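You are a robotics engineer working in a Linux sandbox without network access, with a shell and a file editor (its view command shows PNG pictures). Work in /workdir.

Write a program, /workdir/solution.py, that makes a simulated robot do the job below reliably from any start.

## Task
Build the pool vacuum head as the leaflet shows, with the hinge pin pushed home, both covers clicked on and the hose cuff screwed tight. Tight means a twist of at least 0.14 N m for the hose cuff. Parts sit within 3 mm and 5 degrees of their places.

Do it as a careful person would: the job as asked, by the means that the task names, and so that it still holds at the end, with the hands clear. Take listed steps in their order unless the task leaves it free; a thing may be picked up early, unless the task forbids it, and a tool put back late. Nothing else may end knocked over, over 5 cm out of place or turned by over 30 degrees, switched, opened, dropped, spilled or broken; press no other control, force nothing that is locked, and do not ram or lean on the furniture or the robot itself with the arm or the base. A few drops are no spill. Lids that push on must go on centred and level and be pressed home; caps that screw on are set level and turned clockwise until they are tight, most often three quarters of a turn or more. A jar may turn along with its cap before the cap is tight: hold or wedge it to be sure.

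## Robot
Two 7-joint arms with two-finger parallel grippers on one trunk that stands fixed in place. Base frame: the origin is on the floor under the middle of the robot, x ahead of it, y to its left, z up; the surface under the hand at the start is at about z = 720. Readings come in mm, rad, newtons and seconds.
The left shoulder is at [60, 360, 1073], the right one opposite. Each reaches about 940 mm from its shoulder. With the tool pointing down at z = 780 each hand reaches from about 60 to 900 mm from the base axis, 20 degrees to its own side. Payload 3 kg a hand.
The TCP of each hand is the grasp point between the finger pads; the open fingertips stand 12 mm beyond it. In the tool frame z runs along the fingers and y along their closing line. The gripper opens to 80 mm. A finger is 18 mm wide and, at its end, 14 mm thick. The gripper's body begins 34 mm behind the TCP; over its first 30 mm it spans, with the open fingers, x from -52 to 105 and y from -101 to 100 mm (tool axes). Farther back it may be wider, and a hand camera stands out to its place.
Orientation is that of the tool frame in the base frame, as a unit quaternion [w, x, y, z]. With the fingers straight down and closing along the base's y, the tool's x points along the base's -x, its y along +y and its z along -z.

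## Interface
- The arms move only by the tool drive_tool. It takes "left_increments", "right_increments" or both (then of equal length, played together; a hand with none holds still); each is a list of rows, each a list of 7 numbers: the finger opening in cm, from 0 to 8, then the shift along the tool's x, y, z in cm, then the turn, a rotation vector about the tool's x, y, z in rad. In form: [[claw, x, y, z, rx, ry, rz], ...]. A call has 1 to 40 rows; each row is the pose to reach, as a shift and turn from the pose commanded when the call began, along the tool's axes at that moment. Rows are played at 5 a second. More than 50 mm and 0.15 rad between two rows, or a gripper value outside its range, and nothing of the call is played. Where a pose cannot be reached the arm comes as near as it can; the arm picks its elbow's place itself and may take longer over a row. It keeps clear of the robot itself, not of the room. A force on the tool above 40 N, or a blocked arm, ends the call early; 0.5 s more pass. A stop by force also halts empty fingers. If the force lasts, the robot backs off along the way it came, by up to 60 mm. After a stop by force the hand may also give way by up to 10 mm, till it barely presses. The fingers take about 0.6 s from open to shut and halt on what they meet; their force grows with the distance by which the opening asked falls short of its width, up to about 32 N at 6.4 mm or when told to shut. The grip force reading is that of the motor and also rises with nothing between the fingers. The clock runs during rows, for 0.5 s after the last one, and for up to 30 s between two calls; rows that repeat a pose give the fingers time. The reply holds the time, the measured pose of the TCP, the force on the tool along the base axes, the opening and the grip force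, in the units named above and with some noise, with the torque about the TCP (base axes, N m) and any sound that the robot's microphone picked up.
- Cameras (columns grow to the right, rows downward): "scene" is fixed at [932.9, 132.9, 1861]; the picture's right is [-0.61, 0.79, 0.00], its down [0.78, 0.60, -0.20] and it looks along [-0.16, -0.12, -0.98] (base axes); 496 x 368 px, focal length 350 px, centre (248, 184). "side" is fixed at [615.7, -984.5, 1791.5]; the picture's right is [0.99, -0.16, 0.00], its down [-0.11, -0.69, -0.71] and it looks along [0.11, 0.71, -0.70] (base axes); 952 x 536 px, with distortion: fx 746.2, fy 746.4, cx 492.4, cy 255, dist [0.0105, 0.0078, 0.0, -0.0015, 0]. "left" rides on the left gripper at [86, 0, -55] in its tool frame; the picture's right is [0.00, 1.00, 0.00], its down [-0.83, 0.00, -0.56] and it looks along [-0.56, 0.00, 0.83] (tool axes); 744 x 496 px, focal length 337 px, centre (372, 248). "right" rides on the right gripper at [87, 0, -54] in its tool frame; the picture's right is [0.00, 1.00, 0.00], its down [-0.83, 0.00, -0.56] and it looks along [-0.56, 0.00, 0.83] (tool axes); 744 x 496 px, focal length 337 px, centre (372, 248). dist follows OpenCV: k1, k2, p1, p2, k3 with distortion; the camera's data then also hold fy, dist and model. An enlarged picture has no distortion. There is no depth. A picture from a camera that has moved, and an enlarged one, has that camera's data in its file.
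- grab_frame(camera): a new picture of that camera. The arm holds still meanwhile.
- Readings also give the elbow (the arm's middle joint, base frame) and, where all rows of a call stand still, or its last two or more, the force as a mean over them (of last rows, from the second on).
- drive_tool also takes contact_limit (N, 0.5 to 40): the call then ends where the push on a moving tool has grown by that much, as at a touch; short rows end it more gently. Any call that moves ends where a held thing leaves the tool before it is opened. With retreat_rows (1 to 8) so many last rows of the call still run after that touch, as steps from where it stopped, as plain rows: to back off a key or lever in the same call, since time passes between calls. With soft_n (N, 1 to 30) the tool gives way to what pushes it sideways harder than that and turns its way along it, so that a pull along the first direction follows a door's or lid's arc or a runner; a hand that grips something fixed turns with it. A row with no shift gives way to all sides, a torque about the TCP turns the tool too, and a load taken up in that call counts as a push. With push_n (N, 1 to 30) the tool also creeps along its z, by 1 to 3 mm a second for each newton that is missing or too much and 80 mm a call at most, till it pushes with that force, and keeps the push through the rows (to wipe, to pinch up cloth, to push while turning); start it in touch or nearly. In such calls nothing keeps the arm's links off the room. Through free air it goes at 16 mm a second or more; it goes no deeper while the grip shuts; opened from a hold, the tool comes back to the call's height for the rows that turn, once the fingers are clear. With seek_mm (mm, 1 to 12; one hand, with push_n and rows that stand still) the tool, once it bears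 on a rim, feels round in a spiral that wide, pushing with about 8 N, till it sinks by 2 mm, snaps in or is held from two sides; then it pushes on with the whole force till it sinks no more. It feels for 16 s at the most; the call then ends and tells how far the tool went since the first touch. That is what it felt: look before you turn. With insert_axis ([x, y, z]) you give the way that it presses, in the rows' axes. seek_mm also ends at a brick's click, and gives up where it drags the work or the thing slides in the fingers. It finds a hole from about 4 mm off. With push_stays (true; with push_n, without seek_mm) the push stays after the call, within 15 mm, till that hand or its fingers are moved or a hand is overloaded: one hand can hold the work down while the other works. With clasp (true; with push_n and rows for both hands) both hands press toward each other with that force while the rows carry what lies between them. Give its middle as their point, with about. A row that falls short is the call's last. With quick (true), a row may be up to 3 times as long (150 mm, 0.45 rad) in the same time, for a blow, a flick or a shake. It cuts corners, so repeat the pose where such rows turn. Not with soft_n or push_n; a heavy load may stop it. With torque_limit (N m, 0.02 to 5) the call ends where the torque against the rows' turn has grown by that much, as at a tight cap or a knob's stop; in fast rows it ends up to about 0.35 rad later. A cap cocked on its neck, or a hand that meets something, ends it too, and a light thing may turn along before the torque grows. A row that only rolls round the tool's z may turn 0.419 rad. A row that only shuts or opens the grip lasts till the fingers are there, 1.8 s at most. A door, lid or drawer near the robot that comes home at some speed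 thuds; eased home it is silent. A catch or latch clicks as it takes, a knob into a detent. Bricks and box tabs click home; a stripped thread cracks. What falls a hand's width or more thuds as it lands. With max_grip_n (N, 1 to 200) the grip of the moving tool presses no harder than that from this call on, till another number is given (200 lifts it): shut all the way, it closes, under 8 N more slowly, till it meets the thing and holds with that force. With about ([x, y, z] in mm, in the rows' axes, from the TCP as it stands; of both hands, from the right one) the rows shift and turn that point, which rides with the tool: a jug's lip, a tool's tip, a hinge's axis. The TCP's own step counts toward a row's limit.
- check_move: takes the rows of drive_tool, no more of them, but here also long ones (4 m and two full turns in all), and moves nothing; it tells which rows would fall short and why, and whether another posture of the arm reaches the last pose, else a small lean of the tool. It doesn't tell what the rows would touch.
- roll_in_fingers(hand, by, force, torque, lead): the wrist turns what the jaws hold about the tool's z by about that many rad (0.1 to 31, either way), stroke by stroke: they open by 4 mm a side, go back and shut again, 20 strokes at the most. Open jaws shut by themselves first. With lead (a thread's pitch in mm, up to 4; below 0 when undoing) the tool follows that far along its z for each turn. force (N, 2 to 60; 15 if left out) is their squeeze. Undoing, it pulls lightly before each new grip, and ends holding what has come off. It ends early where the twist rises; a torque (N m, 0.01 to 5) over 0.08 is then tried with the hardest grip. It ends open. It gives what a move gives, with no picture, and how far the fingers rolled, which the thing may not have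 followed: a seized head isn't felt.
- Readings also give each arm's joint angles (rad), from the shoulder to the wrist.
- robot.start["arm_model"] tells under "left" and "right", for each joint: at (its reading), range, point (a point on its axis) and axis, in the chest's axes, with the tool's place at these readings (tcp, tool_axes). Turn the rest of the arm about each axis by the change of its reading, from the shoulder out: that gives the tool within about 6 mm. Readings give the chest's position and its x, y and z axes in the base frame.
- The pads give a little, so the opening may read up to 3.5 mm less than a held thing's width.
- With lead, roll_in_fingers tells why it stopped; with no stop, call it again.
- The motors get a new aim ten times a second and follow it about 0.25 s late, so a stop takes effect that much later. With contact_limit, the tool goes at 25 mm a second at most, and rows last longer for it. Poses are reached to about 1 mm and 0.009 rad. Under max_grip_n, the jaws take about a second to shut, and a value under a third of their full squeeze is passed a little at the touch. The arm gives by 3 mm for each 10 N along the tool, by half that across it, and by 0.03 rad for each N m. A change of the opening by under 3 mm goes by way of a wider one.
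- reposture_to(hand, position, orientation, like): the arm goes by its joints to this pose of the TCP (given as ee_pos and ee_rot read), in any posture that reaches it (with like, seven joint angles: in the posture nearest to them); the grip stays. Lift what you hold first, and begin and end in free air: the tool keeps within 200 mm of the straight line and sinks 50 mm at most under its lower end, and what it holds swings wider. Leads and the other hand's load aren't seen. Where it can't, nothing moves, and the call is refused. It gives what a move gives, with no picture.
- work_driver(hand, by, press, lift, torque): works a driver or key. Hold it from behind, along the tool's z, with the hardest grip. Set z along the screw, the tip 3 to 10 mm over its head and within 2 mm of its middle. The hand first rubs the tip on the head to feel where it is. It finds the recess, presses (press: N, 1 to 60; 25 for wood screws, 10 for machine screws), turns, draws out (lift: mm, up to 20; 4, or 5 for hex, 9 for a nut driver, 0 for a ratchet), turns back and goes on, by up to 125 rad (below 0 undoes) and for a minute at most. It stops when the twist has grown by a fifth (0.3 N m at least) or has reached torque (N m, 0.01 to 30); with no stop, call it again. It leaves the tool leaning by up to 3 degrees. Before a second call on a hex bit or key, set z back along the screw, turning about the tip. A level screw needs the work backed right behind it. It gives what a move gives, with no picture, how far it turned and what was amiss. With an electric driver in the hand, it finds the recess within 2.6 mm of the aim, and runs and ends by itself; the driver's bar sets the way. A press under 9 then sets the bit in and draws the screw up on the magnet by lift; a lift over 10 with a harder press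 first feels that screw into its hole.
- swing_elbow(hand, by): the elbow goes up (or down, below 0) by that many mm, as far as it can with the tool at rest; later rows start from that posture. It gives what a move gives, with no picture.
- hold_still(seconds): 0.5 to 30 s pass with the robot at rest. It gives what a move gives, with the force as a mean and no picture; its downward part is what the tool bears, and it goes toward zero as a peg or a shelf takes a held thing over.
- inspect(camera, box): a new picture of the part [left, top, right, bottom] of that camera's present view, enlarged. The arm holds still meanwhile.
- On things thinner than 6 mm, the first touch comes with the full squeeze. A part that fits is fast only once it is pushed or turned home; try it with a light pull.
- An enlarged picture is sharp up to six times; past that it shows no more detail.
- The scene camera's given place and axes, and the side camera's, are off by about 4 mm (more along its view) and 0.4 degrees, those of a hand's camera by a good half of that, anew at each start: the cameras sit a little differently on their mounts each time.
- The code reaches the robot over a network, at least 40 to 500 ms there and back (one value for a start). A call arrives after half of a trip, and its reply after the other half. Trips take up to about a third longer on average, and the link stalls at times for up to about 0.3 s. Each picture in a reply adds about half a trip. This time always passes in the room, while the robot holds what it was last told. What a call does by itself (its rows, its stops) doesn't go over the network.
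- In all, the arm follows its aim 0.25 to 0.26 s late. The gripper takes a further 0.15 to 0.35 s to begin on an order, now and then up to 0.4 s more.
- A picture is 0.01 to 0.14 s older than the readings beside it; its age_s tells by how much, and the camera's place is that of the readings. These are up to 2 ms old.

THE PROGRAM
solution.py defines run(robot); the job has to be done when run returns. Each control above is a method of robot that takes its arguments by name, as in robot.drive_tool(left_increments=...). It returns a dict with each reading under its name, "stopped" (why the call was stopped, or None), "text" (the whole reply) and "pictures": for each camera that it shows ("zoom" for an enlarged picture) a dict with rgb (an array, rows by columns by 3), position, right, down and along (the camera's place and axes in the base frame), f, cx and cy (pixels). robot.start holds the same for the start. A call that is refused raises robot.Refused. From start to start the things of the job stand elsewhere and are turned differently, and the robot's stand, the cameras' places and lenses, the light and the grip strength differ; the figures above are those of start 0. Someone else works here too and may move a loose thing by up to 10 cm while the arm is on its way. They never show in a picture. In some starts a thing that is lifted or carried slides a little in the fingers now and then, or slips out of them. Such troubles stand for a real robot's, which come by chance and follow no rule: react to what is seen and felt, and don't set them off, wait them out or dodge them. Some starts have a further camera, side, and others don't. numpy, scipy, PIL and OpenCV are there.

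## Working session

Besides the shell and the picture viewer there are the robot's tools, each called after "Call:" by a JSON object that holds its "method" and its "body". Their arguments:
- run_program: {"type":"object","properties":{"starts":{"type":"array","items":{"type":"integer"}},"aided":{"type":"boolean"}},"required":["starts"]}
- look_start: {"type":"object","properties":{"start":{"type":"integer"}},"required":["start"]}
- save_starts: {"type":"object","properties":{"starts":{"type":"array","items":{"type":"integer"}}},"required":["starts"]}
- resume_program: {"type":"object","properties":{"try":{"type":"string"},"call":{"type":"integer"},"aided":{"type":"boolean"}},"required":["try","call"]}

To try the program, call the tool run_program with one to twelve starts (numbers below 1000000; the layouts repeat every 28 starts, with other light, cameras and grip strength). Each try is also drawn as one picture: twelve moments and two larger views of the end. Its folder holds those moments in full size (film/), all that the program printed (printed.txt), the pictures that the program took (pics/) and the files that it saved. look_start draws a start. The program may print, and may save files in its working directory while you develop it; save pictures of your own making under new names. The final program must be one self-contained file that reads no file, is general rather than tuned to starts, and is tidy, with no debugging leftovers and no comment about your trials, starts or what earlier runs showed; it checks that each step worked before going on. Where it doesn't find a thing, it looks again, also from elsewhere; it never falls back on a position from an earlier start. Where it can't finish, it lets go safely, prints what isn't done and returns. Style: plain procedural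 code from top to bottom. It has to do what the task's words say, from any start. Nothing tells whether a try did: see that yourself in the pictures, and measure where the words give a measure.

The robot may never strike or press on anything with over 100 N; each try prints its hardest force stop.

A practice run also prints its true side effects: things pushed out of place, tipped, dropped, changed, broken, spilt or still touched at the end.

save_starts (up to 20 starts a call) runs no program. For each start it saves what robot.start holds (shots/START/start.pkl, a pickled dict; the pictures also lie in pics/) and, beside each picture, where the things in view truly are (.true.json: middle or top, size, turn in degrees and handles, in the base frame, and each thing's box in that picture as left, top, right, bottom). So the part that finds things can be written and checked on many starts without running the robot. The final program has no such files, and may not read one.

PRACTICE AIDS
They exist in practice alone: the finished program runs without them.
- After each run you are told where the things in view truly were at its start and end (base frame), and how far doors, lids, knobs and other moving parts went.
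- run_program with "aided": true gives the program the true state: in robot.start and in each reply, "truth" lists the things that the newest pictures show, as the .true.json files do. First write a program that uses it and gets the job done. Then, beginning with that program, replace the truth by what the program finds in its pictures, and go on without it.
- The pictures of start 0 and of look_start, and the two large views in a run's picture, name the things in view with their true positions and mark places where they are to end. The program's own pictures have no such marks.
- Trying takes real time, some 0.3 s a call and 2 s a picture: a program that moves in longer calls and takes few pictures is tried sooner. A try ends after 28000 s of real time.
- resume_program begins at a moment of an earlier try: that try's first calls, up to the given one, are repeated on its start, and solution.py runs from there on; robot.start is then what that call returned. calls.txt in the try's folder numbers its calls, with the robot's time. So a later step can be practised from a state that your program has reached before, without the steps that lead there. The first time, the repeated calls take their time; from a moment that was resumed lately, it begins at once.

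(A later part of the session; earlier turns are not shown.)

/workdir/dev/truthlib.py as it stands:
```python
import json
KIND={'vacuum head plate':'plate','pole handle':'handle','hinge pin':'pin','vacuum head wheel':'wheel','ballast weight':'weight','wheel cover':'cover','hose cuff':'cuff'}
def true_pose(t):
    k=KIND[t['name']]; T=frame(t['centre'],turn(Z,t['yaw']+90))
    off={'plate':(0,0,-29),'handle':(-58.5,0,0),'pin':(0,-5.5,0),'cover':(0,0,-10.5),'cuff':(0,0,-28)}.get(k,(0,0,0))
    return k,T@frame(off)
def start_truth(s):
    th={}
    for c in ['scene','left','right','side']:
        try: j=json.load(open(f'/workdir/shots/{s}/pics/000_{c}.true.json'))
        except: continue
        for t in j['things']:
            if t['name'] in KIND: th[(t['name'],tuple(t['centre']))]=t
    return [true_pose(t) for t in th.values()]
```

```bash
cd /workdir && for s in 0 1 16; do grep -h "plate OK.*place" runs/022_start$s/log.txt | grep -E "^ *p\[[0-9]+\] " | awk '{$1="";print}' | cut -c1-150; echo; done; grep -c "push_in False" runs/022_start*/log.txt; awk '/> screw_tight/{f=1} f' runs/022_start16/log.txt | grep -v "^ *p" | cut -c1-150 | head -60
```

```text
 handle plate OK share 0.83* col 1.00 moved [-0.3 -0.1 -0.1 0.1 -0.2 0.1] place [ 1.4 0.7 45.4] true_err [-0.2 0.8 0.3]
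 pin plate OK share 0.76*/0.77 col 0.88 moved [-0. -0.7 -0. 0. -0. -0. ] place [ 0.2 -24.7 45.3] true_err [-0.1 0.5 0.8]
 pin plate OK share 0.74*/0.74 col 0.87 moved [ 0. 0.7 0. -0. -0. 0. ] place [ 0.1 -24.4 44.9] true_err [-0.2 0.5 0. ]
 pin plate OK share 0.77*/0.77 col 0.85 moved [ 0. -0.1 0. 0. 0. 0. ] place [ 0.1 -24.6 44.9] true_err [-0.2 0.4 0.2]
 pin plate OK share 0.60/0.75* col 0.87 moved [ 0.4 0.5 0.1 -0. -0. 0.2] place [ 0.1 -19.5 44.9] true_err [-0.4 0.7 -0.5]
 wheel plate OK share 0.57/0.78* col 0.98 moved [ 0.3 0.1 2.4 0.1 0. -0. ] place [55. 99.7 23.5] true_err [-0.2 -0.3 1.2]
 wheel plate OK share 0.53/0.83* col 0.99 moved [-0.7 1.4 1.4 -0.8 0. -0.5] place [ 55. -99.9 23.5] true_err [-0.5 -0.2 1.2]
 wheel plate OK share 0.38/0.81* col 1.00 moved [-0.1 -0.8 0.5 0.6 -0. 0.7] place [-55.3 99.4 23.9] true_err [-0.2 0.6 1.8]
 wheel plate OK share 0.61/0.72* col 1.00 moved [-1.5 0.1 0.5 -0. 0. -0.4] place [-55.8 -99.7 23.6] true_err [0.5 0.3 1.6]
 weight plate OK share 0.82* col 0.92 moved [-0.1 -0.1 -0.1 0.2 0.6 -0.1] place [ 0.4 -131.4 22.2] true_err [ 1.7 -1.1 -0.3]
 weight plate OK share 0.39/0.96* col 0.98 moved [ 0.8 -0.2 -3.3 -1.2 0.3 -0.2] place [ 0.3 -70. 20.9] true_err [ 1. -1.8 -1.1]
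 weight plate OK share 0.84* col 0.99 moved [-0.1 -0.1 -0.2 0.1 -0.1 -0.1] place [-0. 69.9 21.8] true_err [ 0.5 -0.8 -0.3]
 weight plate OK share 0.98* col 1.00 moved [ 0. -0.1 0.5 0.1 -0.1 -0.1] place [ -0.5 131.5 22.2] true_err [ 0.7 -1.3 0.1]
 weight plate OK share 0.54/0.97* col 0.99 moved [ 0.2 0.4 -1.3 -6.8 1.2 0.1] place [ 0.5 -70.2 20.1] true_err [ 1.1 -2. -1.5]
 weight plate OK share 0.86* col 0.95 moved [ 0.1 0.1 0.7 0.8 -0.2 0. ] place [ 0.5 -70.3 20.8] true_err [ 1.1 -2.1 -0.9]
 weight plate OK share 0.08/0.94* col 0.96 moved [ 1.6 -0.8 -3.1 -1.1 -1.4 -0.1] place [ 0.1 -69.1 21. ] true_err [ 0.2 -2. -1. ]
 cover plate OK share 0.90* col 0.92 moved [ 0. -0.1 0.2 -0. -0. -0.1] place [ 0.1 -100.1 32.4] true_err [ 1. -1.7 -0.2]

 handle plate OK share 0.81* col 1.00 moved [-0. 0. -0.1 -0. -0.2 -0. ] place [ 1.1 -0.1 45.7] true_err [-0. -0.2 -0.4]
 pin plate OK share 0.70*/0.75 col 0.89 moved [ 0. -0.3 0. 0. -0. 0. ] place [ -0. -19.7 45.6] true_err [-0.9 -0.4 -0.8]
 wheel plate OK share 0.76*/0.80 col 0.99 moved [-0. 0.3 -0. -0.6 -0. -0.4] place [55.5 99.4 23.5] true_err [-0.1 -0.9 0.3]
 wheel plate OK share 0.67/0.79* col 1.00 moved [ 0.3 -0. 1.7 0.1 -0. -0. ] place [ 55.2 -99.6 23.3] true_err [-0.6 -0.3 0.1]
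 wheel plate OK share 0.62*/0.68 col 0.99 moved [-0.4 -0.1 -0.4 0.1 -0. 0.1] place [-54.3 99.4 22.8] true_err [ 0.8 -0.8 -0.6]
 wheel plate OK share 0.42/0.63* col 0.99 moved [-0.2 -0.9 0.3 1.9 0. 0.1] place [-55.4 -99.8 24.1] true_err [-0.8 0. 1. ]
 weight plate OK share 0.76/0.93* col 0.95 moved [-1.3 0.5 -0.3 0.8 2.3 -0.2] place [ -1.7 -130.6 24. ] true_err [-0.8 0.8 2.2]
 weight plate OK share 0.91* col 0.97 moved [-0.1 0.4 1.2 -0.9 0. -0. ] place [ -0.6 -68.3 22.2] true_err [-0.3 0.9 0.4]
 weight plate OK share 0.41/0.90* col 0.95 moved [-1.3 1.9 -1.6 -1. 0.7 -0.1] place [-1.2 69.8 22.6] true_err [-0.5 0.9 0.8]
 weight plate OK share 0.96* col 0.99 moved [-0.1 0. -0.1 -0.1 0.6 0. ] place [ 1.4 131.7 21.7] true_err [ 1.2 0.7 -0.2]
 weight plate OK share 0.66/0.98* col 0.97 moved [ 0.4 0.5 -2. -6.9 0.1 0.2] place [ -0.7 -70.3 19. ] true_err [-0.3 -0.8 -3.1]
 weight plate OK share 0.77/0.97* col 0.98 moved [ 0.2 -1. 2.4 0.6 -0.1 -0. ] place [ -0.9 -69.4 21.4] true_err [-0.3 0. -0.7]
 weight plate OK share 0.67/0.99* col 1.00 moved [ 0.4 0.5 -1.8 -8.3 1.1 0.8] place [ -0.8 -70.3 19.4] true_err [-0. -0.9 -2.5]
 weight plate OK share 0.84* col 0.93 moved [0.1 0.1 0.9 0.8 0. 0. ] place [ -0.9 -70.4 20.3] true_err [ 0. -1. -1.7]
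 weight plate OK share 0.48/0.86* col 1.00 moved [0.7 0.1 1.6 6.6 0.6 0.4] place [ 0.3 -69.5 20.3] true_err [-0.2 0.5 -1.7]
 weight plate OK share 0.85* col 0.99 moved [-0.1 0.1 -0.9 -0.5 0. -0. ] place [ 0.1 -69.7 21.2] true_err [-0.2 0.1 -0.7]
 weight plate OK share 0.92* col 0.97 moved [-0.1 -0. -0.4 -0.7 -0. -0. ] place [ -0.7 -68. 22.5] true_err [-0.5 1.8 0.6]
 weight plate OK share 0.78/0.93* col 0.99 moved [ 0.4 -0. 1.1 -4.3 -0.1 0.5] place [ -0.9 -69.1 22.4] true_err [-0.8 -0.5 0.3]
 weight plate OK share 0.99* col 0.99 moved [-0. -0. -0.3 -0.1 0.3 0.1] place [ -0.8 -69.1 22.1] true_err [-0.7 -0.4 0.1]
 weight plate OK share 0.95* col 0.95 moved [ 0.1 0.1 0.2 0. 0.4 -0.1] place [ -0.9 -69.2 22. ] true_err [-0.4 -0.6 0.1]
 weight plate OK share 0.75/0.97* col 1.00 moved [-0.3 -0.6 -2.4 7.4 0.1 -0.1] place [ -0.9 -70.4 19.1] true_err [-0.1 -0.6 -2.9]
 weight plate OK share 0.87* col 1.00 moved [-0.1 -0.2 1.2 -0.3 0.1 0. ] place [ -1. -70.6 20.3] true_err [-0.3 -0.8 -1.5]
 weight plate OK share 0.94* col 0.90 moved [-0.1 -0.2 -1. -0.1 -0.3 0.1] place [ 0.4 -68.9 21.5] true_err [-0.3 -0.3 -0.4]

 handle plate OK share 0.82* col 1.00 moved [-0.2 -0.1 -0.1 0. -0.2 0. ] place [ 0.4 -0.6 45.8] true_err [-0.4 0.2 0.8]
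 pin plate OK share 0.76*/0.75 col 0.86 moved [-0.1 -1. -0. 0. -0. -0. ] place [ -0.1 -20.6 46.5] true_err [-0.1 -0.1 2.3]
 wheel plate OK share 0.70*/0.78 col 1.00 moved [ 0. 0.3 0.1 -0.5 0. -0.5] place [55.2 99.7 23.6] true_err [-0.4 -0.3 1.1]
 wheel plate OK share 0.77*/0.82 col 1.00 moved [-0.3 0.2 -0.2 -0.3 -0. -0.2] place [ 55.2 -99.9 22.9] true_err [-0.2 -0.4 0.3]
 wheel plate OK share 0.78*/0.80 col 1.00 moved [ 0. -0. 0.4 0.2 -0. -0. ] place [-54.6 100.1 23.2] true_err [-0.3 0.2 0.7]
 wheel plate OK share 0.67*/0.69 col 1.00 moved [ 0.1 -0.1 0.5 0.1 0. 0.2] place [ -54.9 -100.3 22.7] true_err [-0.3 0.8 0.7]
 weight plate OK share 1.00* col 0.99 moved [-0.1 -0.1 0. 0.2 0.1 -0. ] place [ 0.3 -131.7 21.9] true_err [1.1 0.3 0. ]
 weight plate OK share 0.94* col 0.90 moved [-0.1 0.1 -0.1 -0.6 0. 0. ] place [ 0.7 -67.8 22.2] true_err [1. 1.3 0.7]
 weight plate OK share 0.92* col 1.00 moved [-0.1 -0. -0.2 -0.1 0.4 -0. ] place [ 0.1 69.3 22.4] true_err [0.8 0.2 0.5]
 weight plate OK share 0.79/0.98* col 1.00 moved [-0.9 -0. 1.9 -1.6 3.1 0. ] place [ -0.7 130.9 24. ] true_err [ 0. -0.3 1.8]
 cover plate OK share 0.94* col 0.95 moved [-0. -0.1 0. -0.1 0. -0. ] place [ 0.2 -100.1 32.2] true_err [ 1. -0.1 -0. ]
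 cover plate OK share 0.91* col 0.96 moved [ 0.1 -0. -0.2 -0. -0. 0. ] place [ 0.1 99.9 32.2] true_err [ 0.5 -0.2 -0.2]
 cuff plate OK share 0.85* col 1.00 moved [-0.3 0. -0.2 0. 0. 0. ] place [-52.1 0.1 37.5] true_err [-0.9 0.2 0.1]
 cuff plate OK share 0.38/0.69* col 1.00 moved [ 0.2 -0.8 1.8 -3.8 -2.7 -0. ] place [-52.4 -0.4 31. ] true_err [-0.8 0.3 1.5]
 cuff plate OK share 0.82* col 1.00 moved [ 0. 0.1 -0.2 -0.1 -0.3 -0. ] place [-52.4 -0.3 30.9] true_err [-0.6 0.3 1.4]

runs/022_start0/log.txt:3
runs/022_start1/log.txt:4
runs/022_start10/log.txt:0
runs/022_start16/log.txt:1
> screw_tight 
  c337 t589 r 16 [450.1, -419.5, 1001.5] gap 70.3 F [0.2, 0.5, -0.8] Tz 0.02   
  c338 t593 l 16 [607.0, -12.3, 837.9] gap 50.0 F [0.1, -1.0, -0.5] Tz 0.0   
  c340 t596 l 3 [609.1, -10.6, 802.1] gap 50.0 F [-0.7, 1.2, -0.3] Tz 0.06 {'contact_limit': 5}  
  c341 t598 l 4 [609.1, -10.6, 802.4] gap 36.6 F [0.3, 1.1, -0.3] Tz 0.01   
  c342 t599 l 5 [609.1, -10.6, 802.4] gap 36.6 F [-0.8, 1.1, 3.7] Tz 0.01 {'push_n': 4}  
  c343 t604 l 23 [609.0, -11.3, 800.5] gap 36.6 F [-4.3, 1.9, 5.1] Tz -0.02 {'push_n': 4, 'torque_limit': 0.25}  
  c344 t606 l 3 [609.0, -11.3, 800.6] gap 36.6 F [-2.2, -1.5, 0.9] Tz 0.01   
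  c345 t607 l 4 [609.3, -11.0, 800.6] gap 50.6 F [-0.5, -0.2, -0.1] Tz -0.01   
  c346 t613 l 24 [609.8, -11.2, 800.5] gap 50.6 F [0.5, 0.4, 1.2] Tz -0.02   
  c347 t616 l 11 [610.0, -11.4, 800.4] gap 50.6 F [-0.1, -0.4, -0.3] Tz -0.02   
  c349 t617 l 3 [612.2, -11.2, 800.4] gap 50.6 F [-0.4, -0.1, 0.2] Tz 0.04 {'contact_limit': 5}  
  c350 t619 l 4 [612.1, -11.0, 800.4] gap 37.5 F [-0.5, -0.4, -0.3] Tz 0.01   
  c351 t620 l 5 [612.3, -11.2, 800.4] gap 37.5 F [-7.9, 5.4, 18.7] Tz 0.02 {'push_n': 18}  
  c352 t626 l 23 [611.4, -12.3, 797.9] gap 37.5 F [-6.0, 2.2, 17.7] Tz 0.01 {'push_n': 18, 'torque_limit': 0.25}  
  c353 t627 l 3 [611.4, -12.3, 797.9] gap 37.5 F [-1.9, -0.4, 6.9] Tz -0.03   
  c354 t629 l 4 [611.4, -12.2, 797.9] gap 49.7 F [-0.6, -0.9, -0.4] Tz -0.05   
  c355 t634 l 24 [611.7, -11.2, 794.8] gap 49.7 F [-0.1, 0.7, 0.3] Tz 0.01   
  c356 t637 l 11 [612.3, -10.2, 796.1] gap 49.7 F [0.4, -0.9, 0.4] Tz -0.01   
  c358 t639 l 3 [614.4, -11.2, 797.0] gap 49.7 F [0.2, -0.3, -0.4] Tz -0.02 {'contact_limit': 5}  
  c359 t640 l 4 [614.5, -11.3, 797.0] gap 37.2 F [1.3, -0.1, -0.1] Tz 0.0   
  c360 t642 l 5 [614.6, -11.4, 797.0] gap 37.2 F [-7.1, 5.2, 17.8] Tz -0.02 {'push_n': 18}  
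  c361 t647 l 23 [614.2, -12.7, 794.3] gap 37.2 F [-6.8, 1.9, 16.0] Tz -0.04 {'push_n': 18, 'torque_limit': 0.25}  
  c362 t648 l 3 [614.2, -12.7, 794.3] gap 37.2 F [-3.4, 0.8, 7.6] Tz -0.04   
  c363 t650 l 4 [614.2, -12.7, 794.3] gap 50.5 F [0.7, 0.4, 0.2] Tz 0.03   
  c364 t656 l 24 [614.5, -10.7, 790.6] gap 50.5 F [0.8, 0.6, -0.5] Tz -0.01   
  c365 t659 l 11 [614.3, -11.6, 792.1] gap 50.5 F [0.0, 0.0, 1.2] Tz -0.02   
  c367 t660 l 3 [617.8, -12.2, 793.1] gap 50.5 F [0.4, -0.7, 0.1] Tz -0.02 {'contact_limit': 5}  
  c368 t662 l 4 [617.8, -12.2, 793.2] gap 36.8 F [0.4, 0.4, 0.1] Tz 0.01   
  c369 t664 l 5 [618.2, -12.5, 793.1] gap 36.8 F [-6.8, 5.5, 18.2] Tz 0.02 {'push_n': 18}  
  c370 t669 l 23 [617.5, -13.5, 790.0] gap 36.3 F [0.2, 0.0, 0.2] Tz -0.03 {'push_n': 18, 'torque_limit': 0.25} STOP  the torque grew by the amount as
  c371 t672 l 12 [619.5, -14.6, 787.0] gap 37.6 F [-1.2, 1.5, 16.0] Tz 0.34 {'push_n': 18}  
  c372 t673 l 3 [619.6, -14.6, 787.0] gap 37.6 F [-0.8, 1.2, 9.8] Tz 0.26   
  c373 t675 l 4 [619.6, -14.6, 787.0] gap 49.7 F [-1.0, -0.3, 0.1] Tz 0.01   
  c374 t676 l 4 [619.5, -14.6, 787.0] gap 49.7 F [-0.7, -0.1, 0.2] Tz 0.02   
  c375 t678 l 6 [617.5, -14.8, 826.9] gap 49.7 F [-0.1, 0.6, -0.1] Tz 0.01   
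< screw_tight None
> inspect 
  c376 t684 l 24 [471.6, 373.4, 981.9] gap 49.7 F [0.1, 0.3, -1.0] Tz -0.01   
  c377 t685 l 5 [451.6, 420.0, 1001.4] gap 49.7 F [0.4, 0.1, 0.3] Tz 0.02   
  c378 t689 r 16 [650.4, 3.4, 928.3] gap 70.3 F [-0.3, -0.1, -0.1] Tz 0.02   
  c380 t692 r 12 [648.0, -24.0, 928.3] gap 70.3 F [0.5, -1.0, -0.7] Tz 0.01   
  c382 t695 r 13 [673.1, -36.9, 928.8] gap 70.3 F [-0.6, 0.4, 0.4] Tz 0.0   
< inspect None
> install ('cuff', (-52, 0, 37.2), 0, 'real 619 s')
  > grasp 
    c384 t702 r 13 [621.1, -16.9, 898.9] gap 52.1 F [-0.4, 0.0, -0.2] Tz -0.02   
    c386 t704 r 4 [619.3, -15.0, 829.9] gap 52.1 F [-0.2, -0.7, 0.1] Tz -0.01   
    c388 t705 r 3 [619.4, -15.0, 830.1] gap 52.1 F [0.7, 0.6, -0.3] Tz -0.03   
    c389 t708 r 3 [620.1, -15.1, 794.0] gap 52.1 F [-0.1, 0.1, 0.1] Tz 0.0 {'contact_limit': 5}  
    c390 t710 r 4 [620.0, -15.0, 794.1] gap 37.4 F [-0.3, 0.3, 0.1] Tz -0.01   
  < grasp True
  > put_in 
    c391 t711 r 5 [619.9, -14.1, 810.3] gap 37.4 F [-1.0, -0.5, -8.5] Tz 0.08   
    c392 t713 r 3 [619.7, -14.2, 794.8] gap 37.4 F [1.2, 2.0, -7.7] Tz -0.01 {'contact_limit': 8}  
  < put_in False
  > give_up 
    > set_down 
      c393 t714 r 5 [619.5, -14.0, 810.3] gap 37.4 F [0.7, 1.0, -10.5] Tz 0.1   
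      c394 t716 r 3 [619.6, -15.1, 795.8] gap 37.3 F [-1.4, -0.3, -6.1] Tz -0.01 {'contact_limit': 8}  
```

```bash
cd /workdir && cat dev/show.py dev/env.py | head -90; python dev/show.py 022_start1 -k weight -c 3 117 118 127 62 63 65 >/dev/null
```

```text
# show.py RUN [-k kind] [-c cols] [-r raw] n n n : overlays of the logged fits
exec(open('/workdir/dev/env.py').read())
a=sys.argv[1:]; run=glob.glob('/workdir/runs/'+a.pop(0))[0]; kind=None; cols=2; raw=False
while a[0].startswith('-'):
    o=a.pop(0)
    if o=='-k': kind=a.pop(0)
    if o=='-c': cols=int(a.pop(0))
    if o=='-r': raw=True
F=fits(run); ims=[]
for n in map(int,a):
    job,pic=load_pic(run,n)
    th=[{'kind':f['kind'],'pose':f['pose'],'others':f['others'],'c':(0,255,0) if f['ok'] else (255,0,255)} for f in F if n in f['n']]
    sel=[t for t in th if t['kind']==kind]
    if sel:
        px=project(pic,carry(sel[-1]['pose'],SHAPES[kind]['corners'])).clip(0,pic['size']); c=(px.min(0)+px.max(0))/2
        w=min(744,max((px.max(0)-px.min(0))*(1,1.5))*1.3); x0=int(np.clip(c[0]-w/2,0,744-w)); y0=int(np.clip(c[1]-w/3,0,496-w/1.5)); w=int(w); h=int(w/1.5)
        pic['rgb']=pic['rgb'][y0:y0+h,x0:x0+w]; sc=744/w
        im=cv2.resize(pic['rgb'],(744,496),interpolation=cv2.INTER_CUBIC)
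        for t in [] if raw else th:
            pts,_=visible_edges(pic,t['kind'],t['pose'],t['others'])
            for u,v in ((project(pic,carry(t['pose'],pts))-(x0,y0)+.5)*(744/w,496/h)-.5): cv2.circle(im,(int(u*8+.5),int(v*8+.5)),9,t['c'],-1,cv2.LINE_AA,3)
    else: im=draw(pic,[] if raw else th,1)
    cv2.putText(im,str(n),(5,22),0,.7,(255,255,0),2); ims.append(im)
while len(ims)%cols: ims.append(ims[0]*0)
Image.fromarray(np.vstack([np.hstack(ims[i:i+cols]) for i in range(0,len(ims),cols)])).save('/workdir/m0.png')
import pickle,time,json,sys,glob,os
from PIL import Image
SRC=''.join(open(f).read() for f in sorted(glob.glob('/workdir/src/[a-y]_*.py')))
exec(compile(SRC,'/tmp/all_src.py','exec')); open('/tmp/all_src.py','w').write(SRC)
exec(open('/workdir/dev/truthlib.py').read())
np.set_printoptions(suppress=True,precision=2,linewidth=200)
def given(shot): return frame(shot['position'],Rotation.from_matrix(np.c_[shot['right'],shot['down'],shot['along']]).as_matrix())
class Fake:
    def __init__(s,start): s.start=start
    def grab_frame(s,camera): return {'pictures':{camera:s.shot}}
def replay(job,hand,shot,read):
    job['robot'].shot=shot; job['reading']=read; p=take_picture(job,hand); p['rgb']=shot['rgb']; return p
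def draw(pic,things,scale=2,colors=None):
    im=cv2.resize(np.ascontiguousarray(pic['rgb']),None,fx=scale,fy=scale,interpolation=cv2.INTER_CUBIC)
    for i,t in enumerate(things):
        pts,_=visible_edges(pic,t['kind'],t['pose'],t.get('others',[]))
        c=t.get('c',(0,255,0))
        for u,v in ((project(pic,carry(t['pose'],pts))+0.5)*scale-0.5): cv2.circle(im,(int(u*8+.5),int(v*8+.5)),6,c,-1,cv2.LINE_AA,3)
        if 'label' in t and len(pts):
            u,v=project(pic,carry(t['pose'],SHAPES[t['kind']]['middle']))*scale; cv2.putText(im,t['label'],(int(u),int(v)),0,.45,(255,255,0),1,cv2.LINE_AA)
    return im
def err(kind,pose,truths):
    best=None
    m=SHAPES[kind]['middle']
    for k,T in truths:
        if k!=kind: continue
        d=carry(pose,m)-carry(T,m)
        if kind in AXES: a=np.degrees(np.arccos(min(1,abs((pose[:3,:3]@AXES[kind])@(T[:3,:3]@AXES[kind])))))
        else: a=min(apart(pose@t,T)[1] for t in TWINS[kind])
        if best is None or np.linalg.norm(d)<np.linalg.norm(best[0]): best=(d,a)
    return best
def load_pic(run,n):
    d=pickle.load(open(f'{run}/p{n:03d}.pkl','rb')); job=d['job']; job['robot']=Fake(None)
    shot=dict(d['shot'],rgb=cv2.imread(f'{run}/p{n:03d}.png')[...,::-1].copy())
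    pic=replay(job,d['hand'],shot,job['reading']); pic['truth']=d['truth']; pic['call']=d['call']
    return job,pic
def fits(run): return pickle.load(open(f'{run}/fits.pkl','rb'))
```

View /workdir/m0.png

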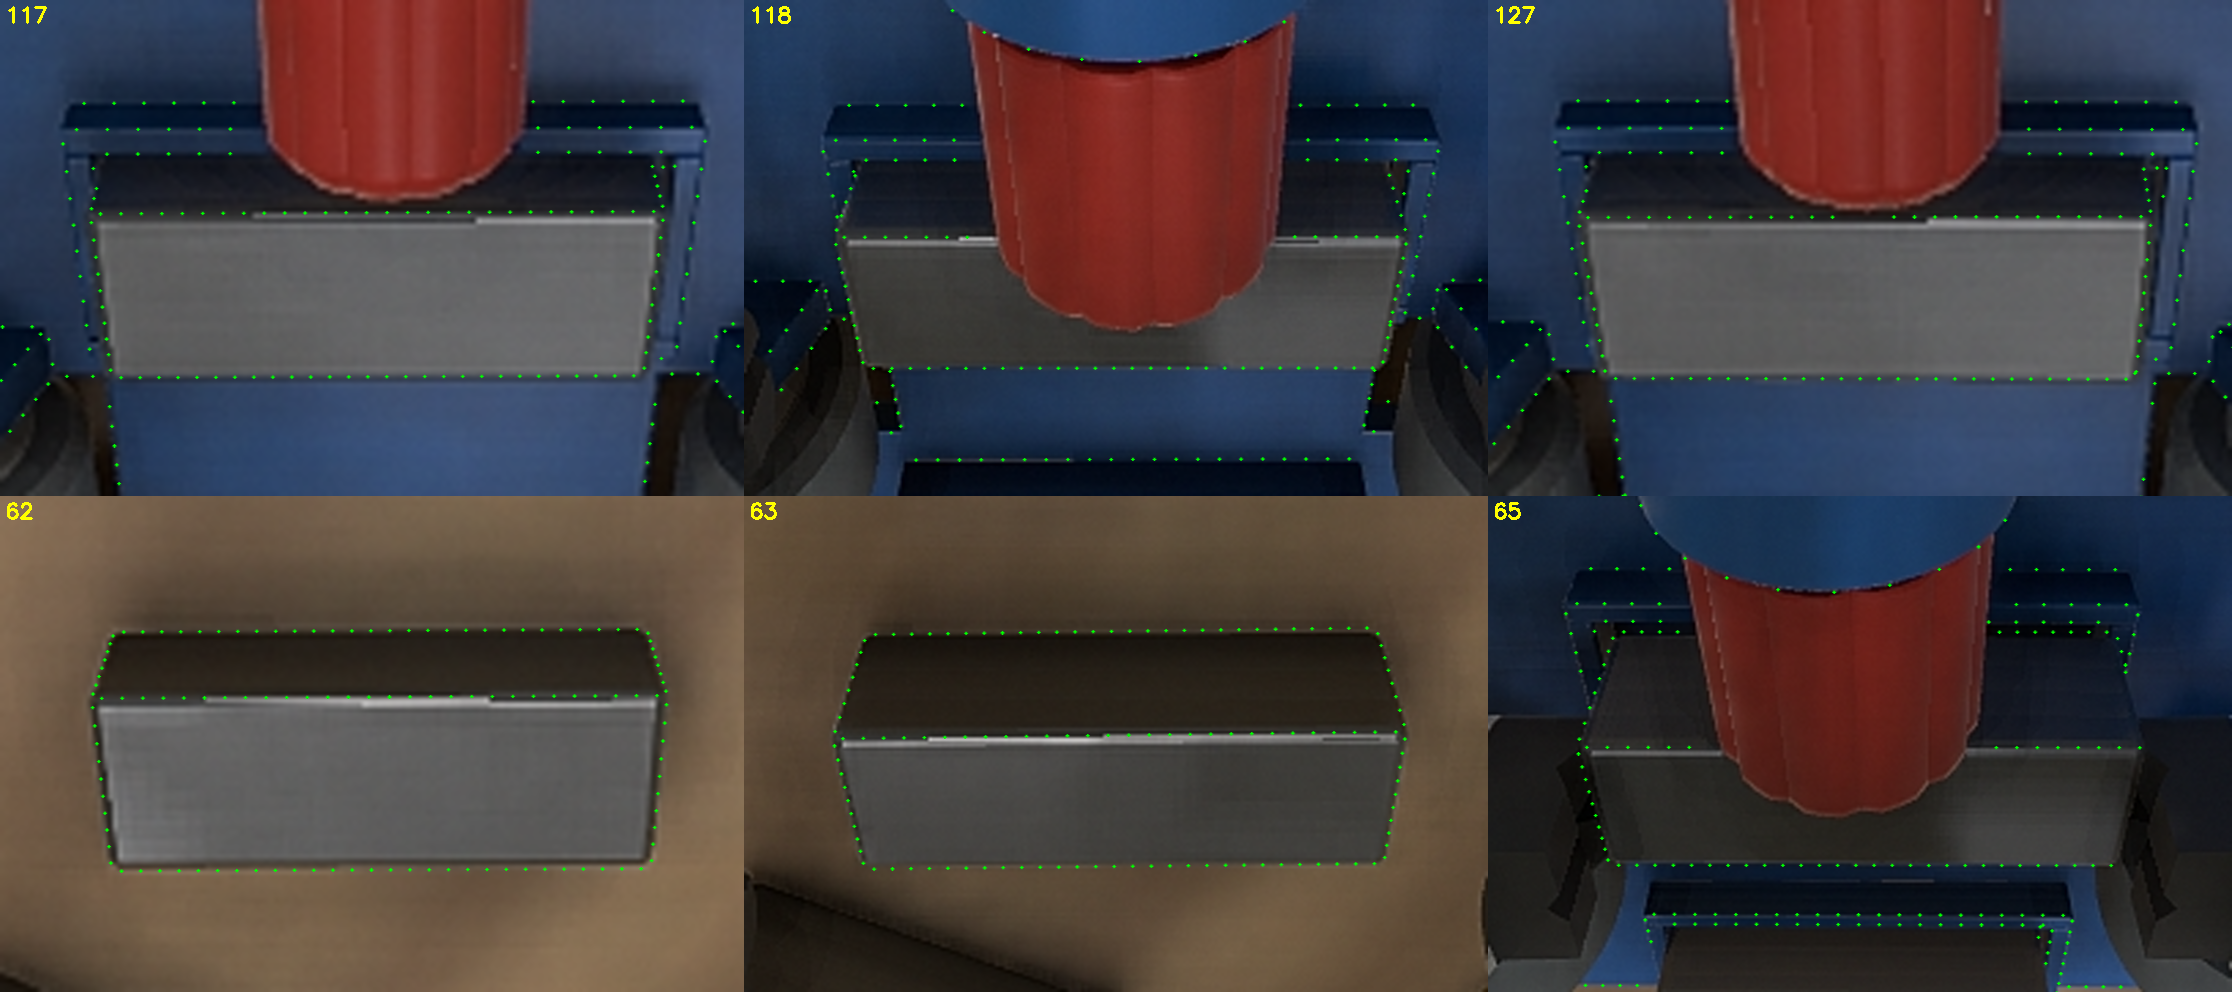

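```bash
cd /workdir && cat dev/plan_all.py dev/truthlib.py
```

```text
exec(open('/workdir/dev/env.py').read())
# planner over the 28 true layouts
for s in (map(int,sys.argv[1:]) if sys.argv[1:] else range(28)):
    st=pickle.load(open(f'shots/{s}/start.pkl','rb')); job=begin(Fake(st)); t0=time.time()
    for k,T in start_truth(s):
        th=job['plate'] if k=='plate' else {'kind':k}
        th.update(on='table',place=T); job['things'].append(th)
    if lacking(job): print(s,'lacking',lacking(job)); continue
    out=[]
    def shift(key):
        path=plate_path(job,HOME); p=plan_move(job,job['plate'],path[-1],GRIPS[key])
        out.append('plate%s %s'%(path[-1][:2,3].round(),p and '%s%.0f'%(p['hand'][0],p['cost'])))
        if p: job['plate']['place']=path[-1]
    shift('plate')
    for kind,seats in SEATS.items():
        o=kind[:3]
        for seat in seats:
            spare=[t for t in job['things'] if t['kind']==kind and t['on']=='table']
            goal=job['plate']['place']@frame(seat+RELEASE[kind])
            plans=[p for t in spare if (p:=plan_move(job,t,goal,GRIPS[kind]))]
            if not plans: o+=' NONE'; spare[0].update(on='plate',place=frame(seat)); continue
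            p=min(plans,key=lambda p:p['cost']); p['thing'].update(on='plate',place=frame(seat)); o+=' %s%.0f'%(p['hand'][0],p['cost'])
        out.append(o)
        if kind=='pin': shift('pinned plate')
    print(s,' | '.join(out),'%.0fs'%(time.time()-t0),flush=True)
import json
KIND={'vacuum head plate':'plate','pole handle':'handle','hinge pin':'pin','vacuum head wheel':'wheel','ballast weight':'weight','wheel cover':'cover','hose cuff':'cuff'}
def true_pose(t):
    k=KIND[t['name']]; T=frame(t['centre'],turn(Z,t['yaw']+90))
    off={'plate':(0,0,-29),'handle':(-58.5,0,0),'pin':(0,-5.5,0),'cover':(0,0,-10.5),'cuff':(0,0,-28)}.get(k,(0,0,0))
    return k,T@frame(off)
def start_truth(s):
    th={}
    for c in ['scene','left','right','side']:
        try: j=json.load(open(f'/workdir/shots/{s}/pics/000_{c}.true.json'))
        except: continue
        for t in j['things']:
            if t['name'] in KIND: th[(t['name'],tuple(t['centre']))]=t
    return [true_pose(t) for t in th.values()]
```

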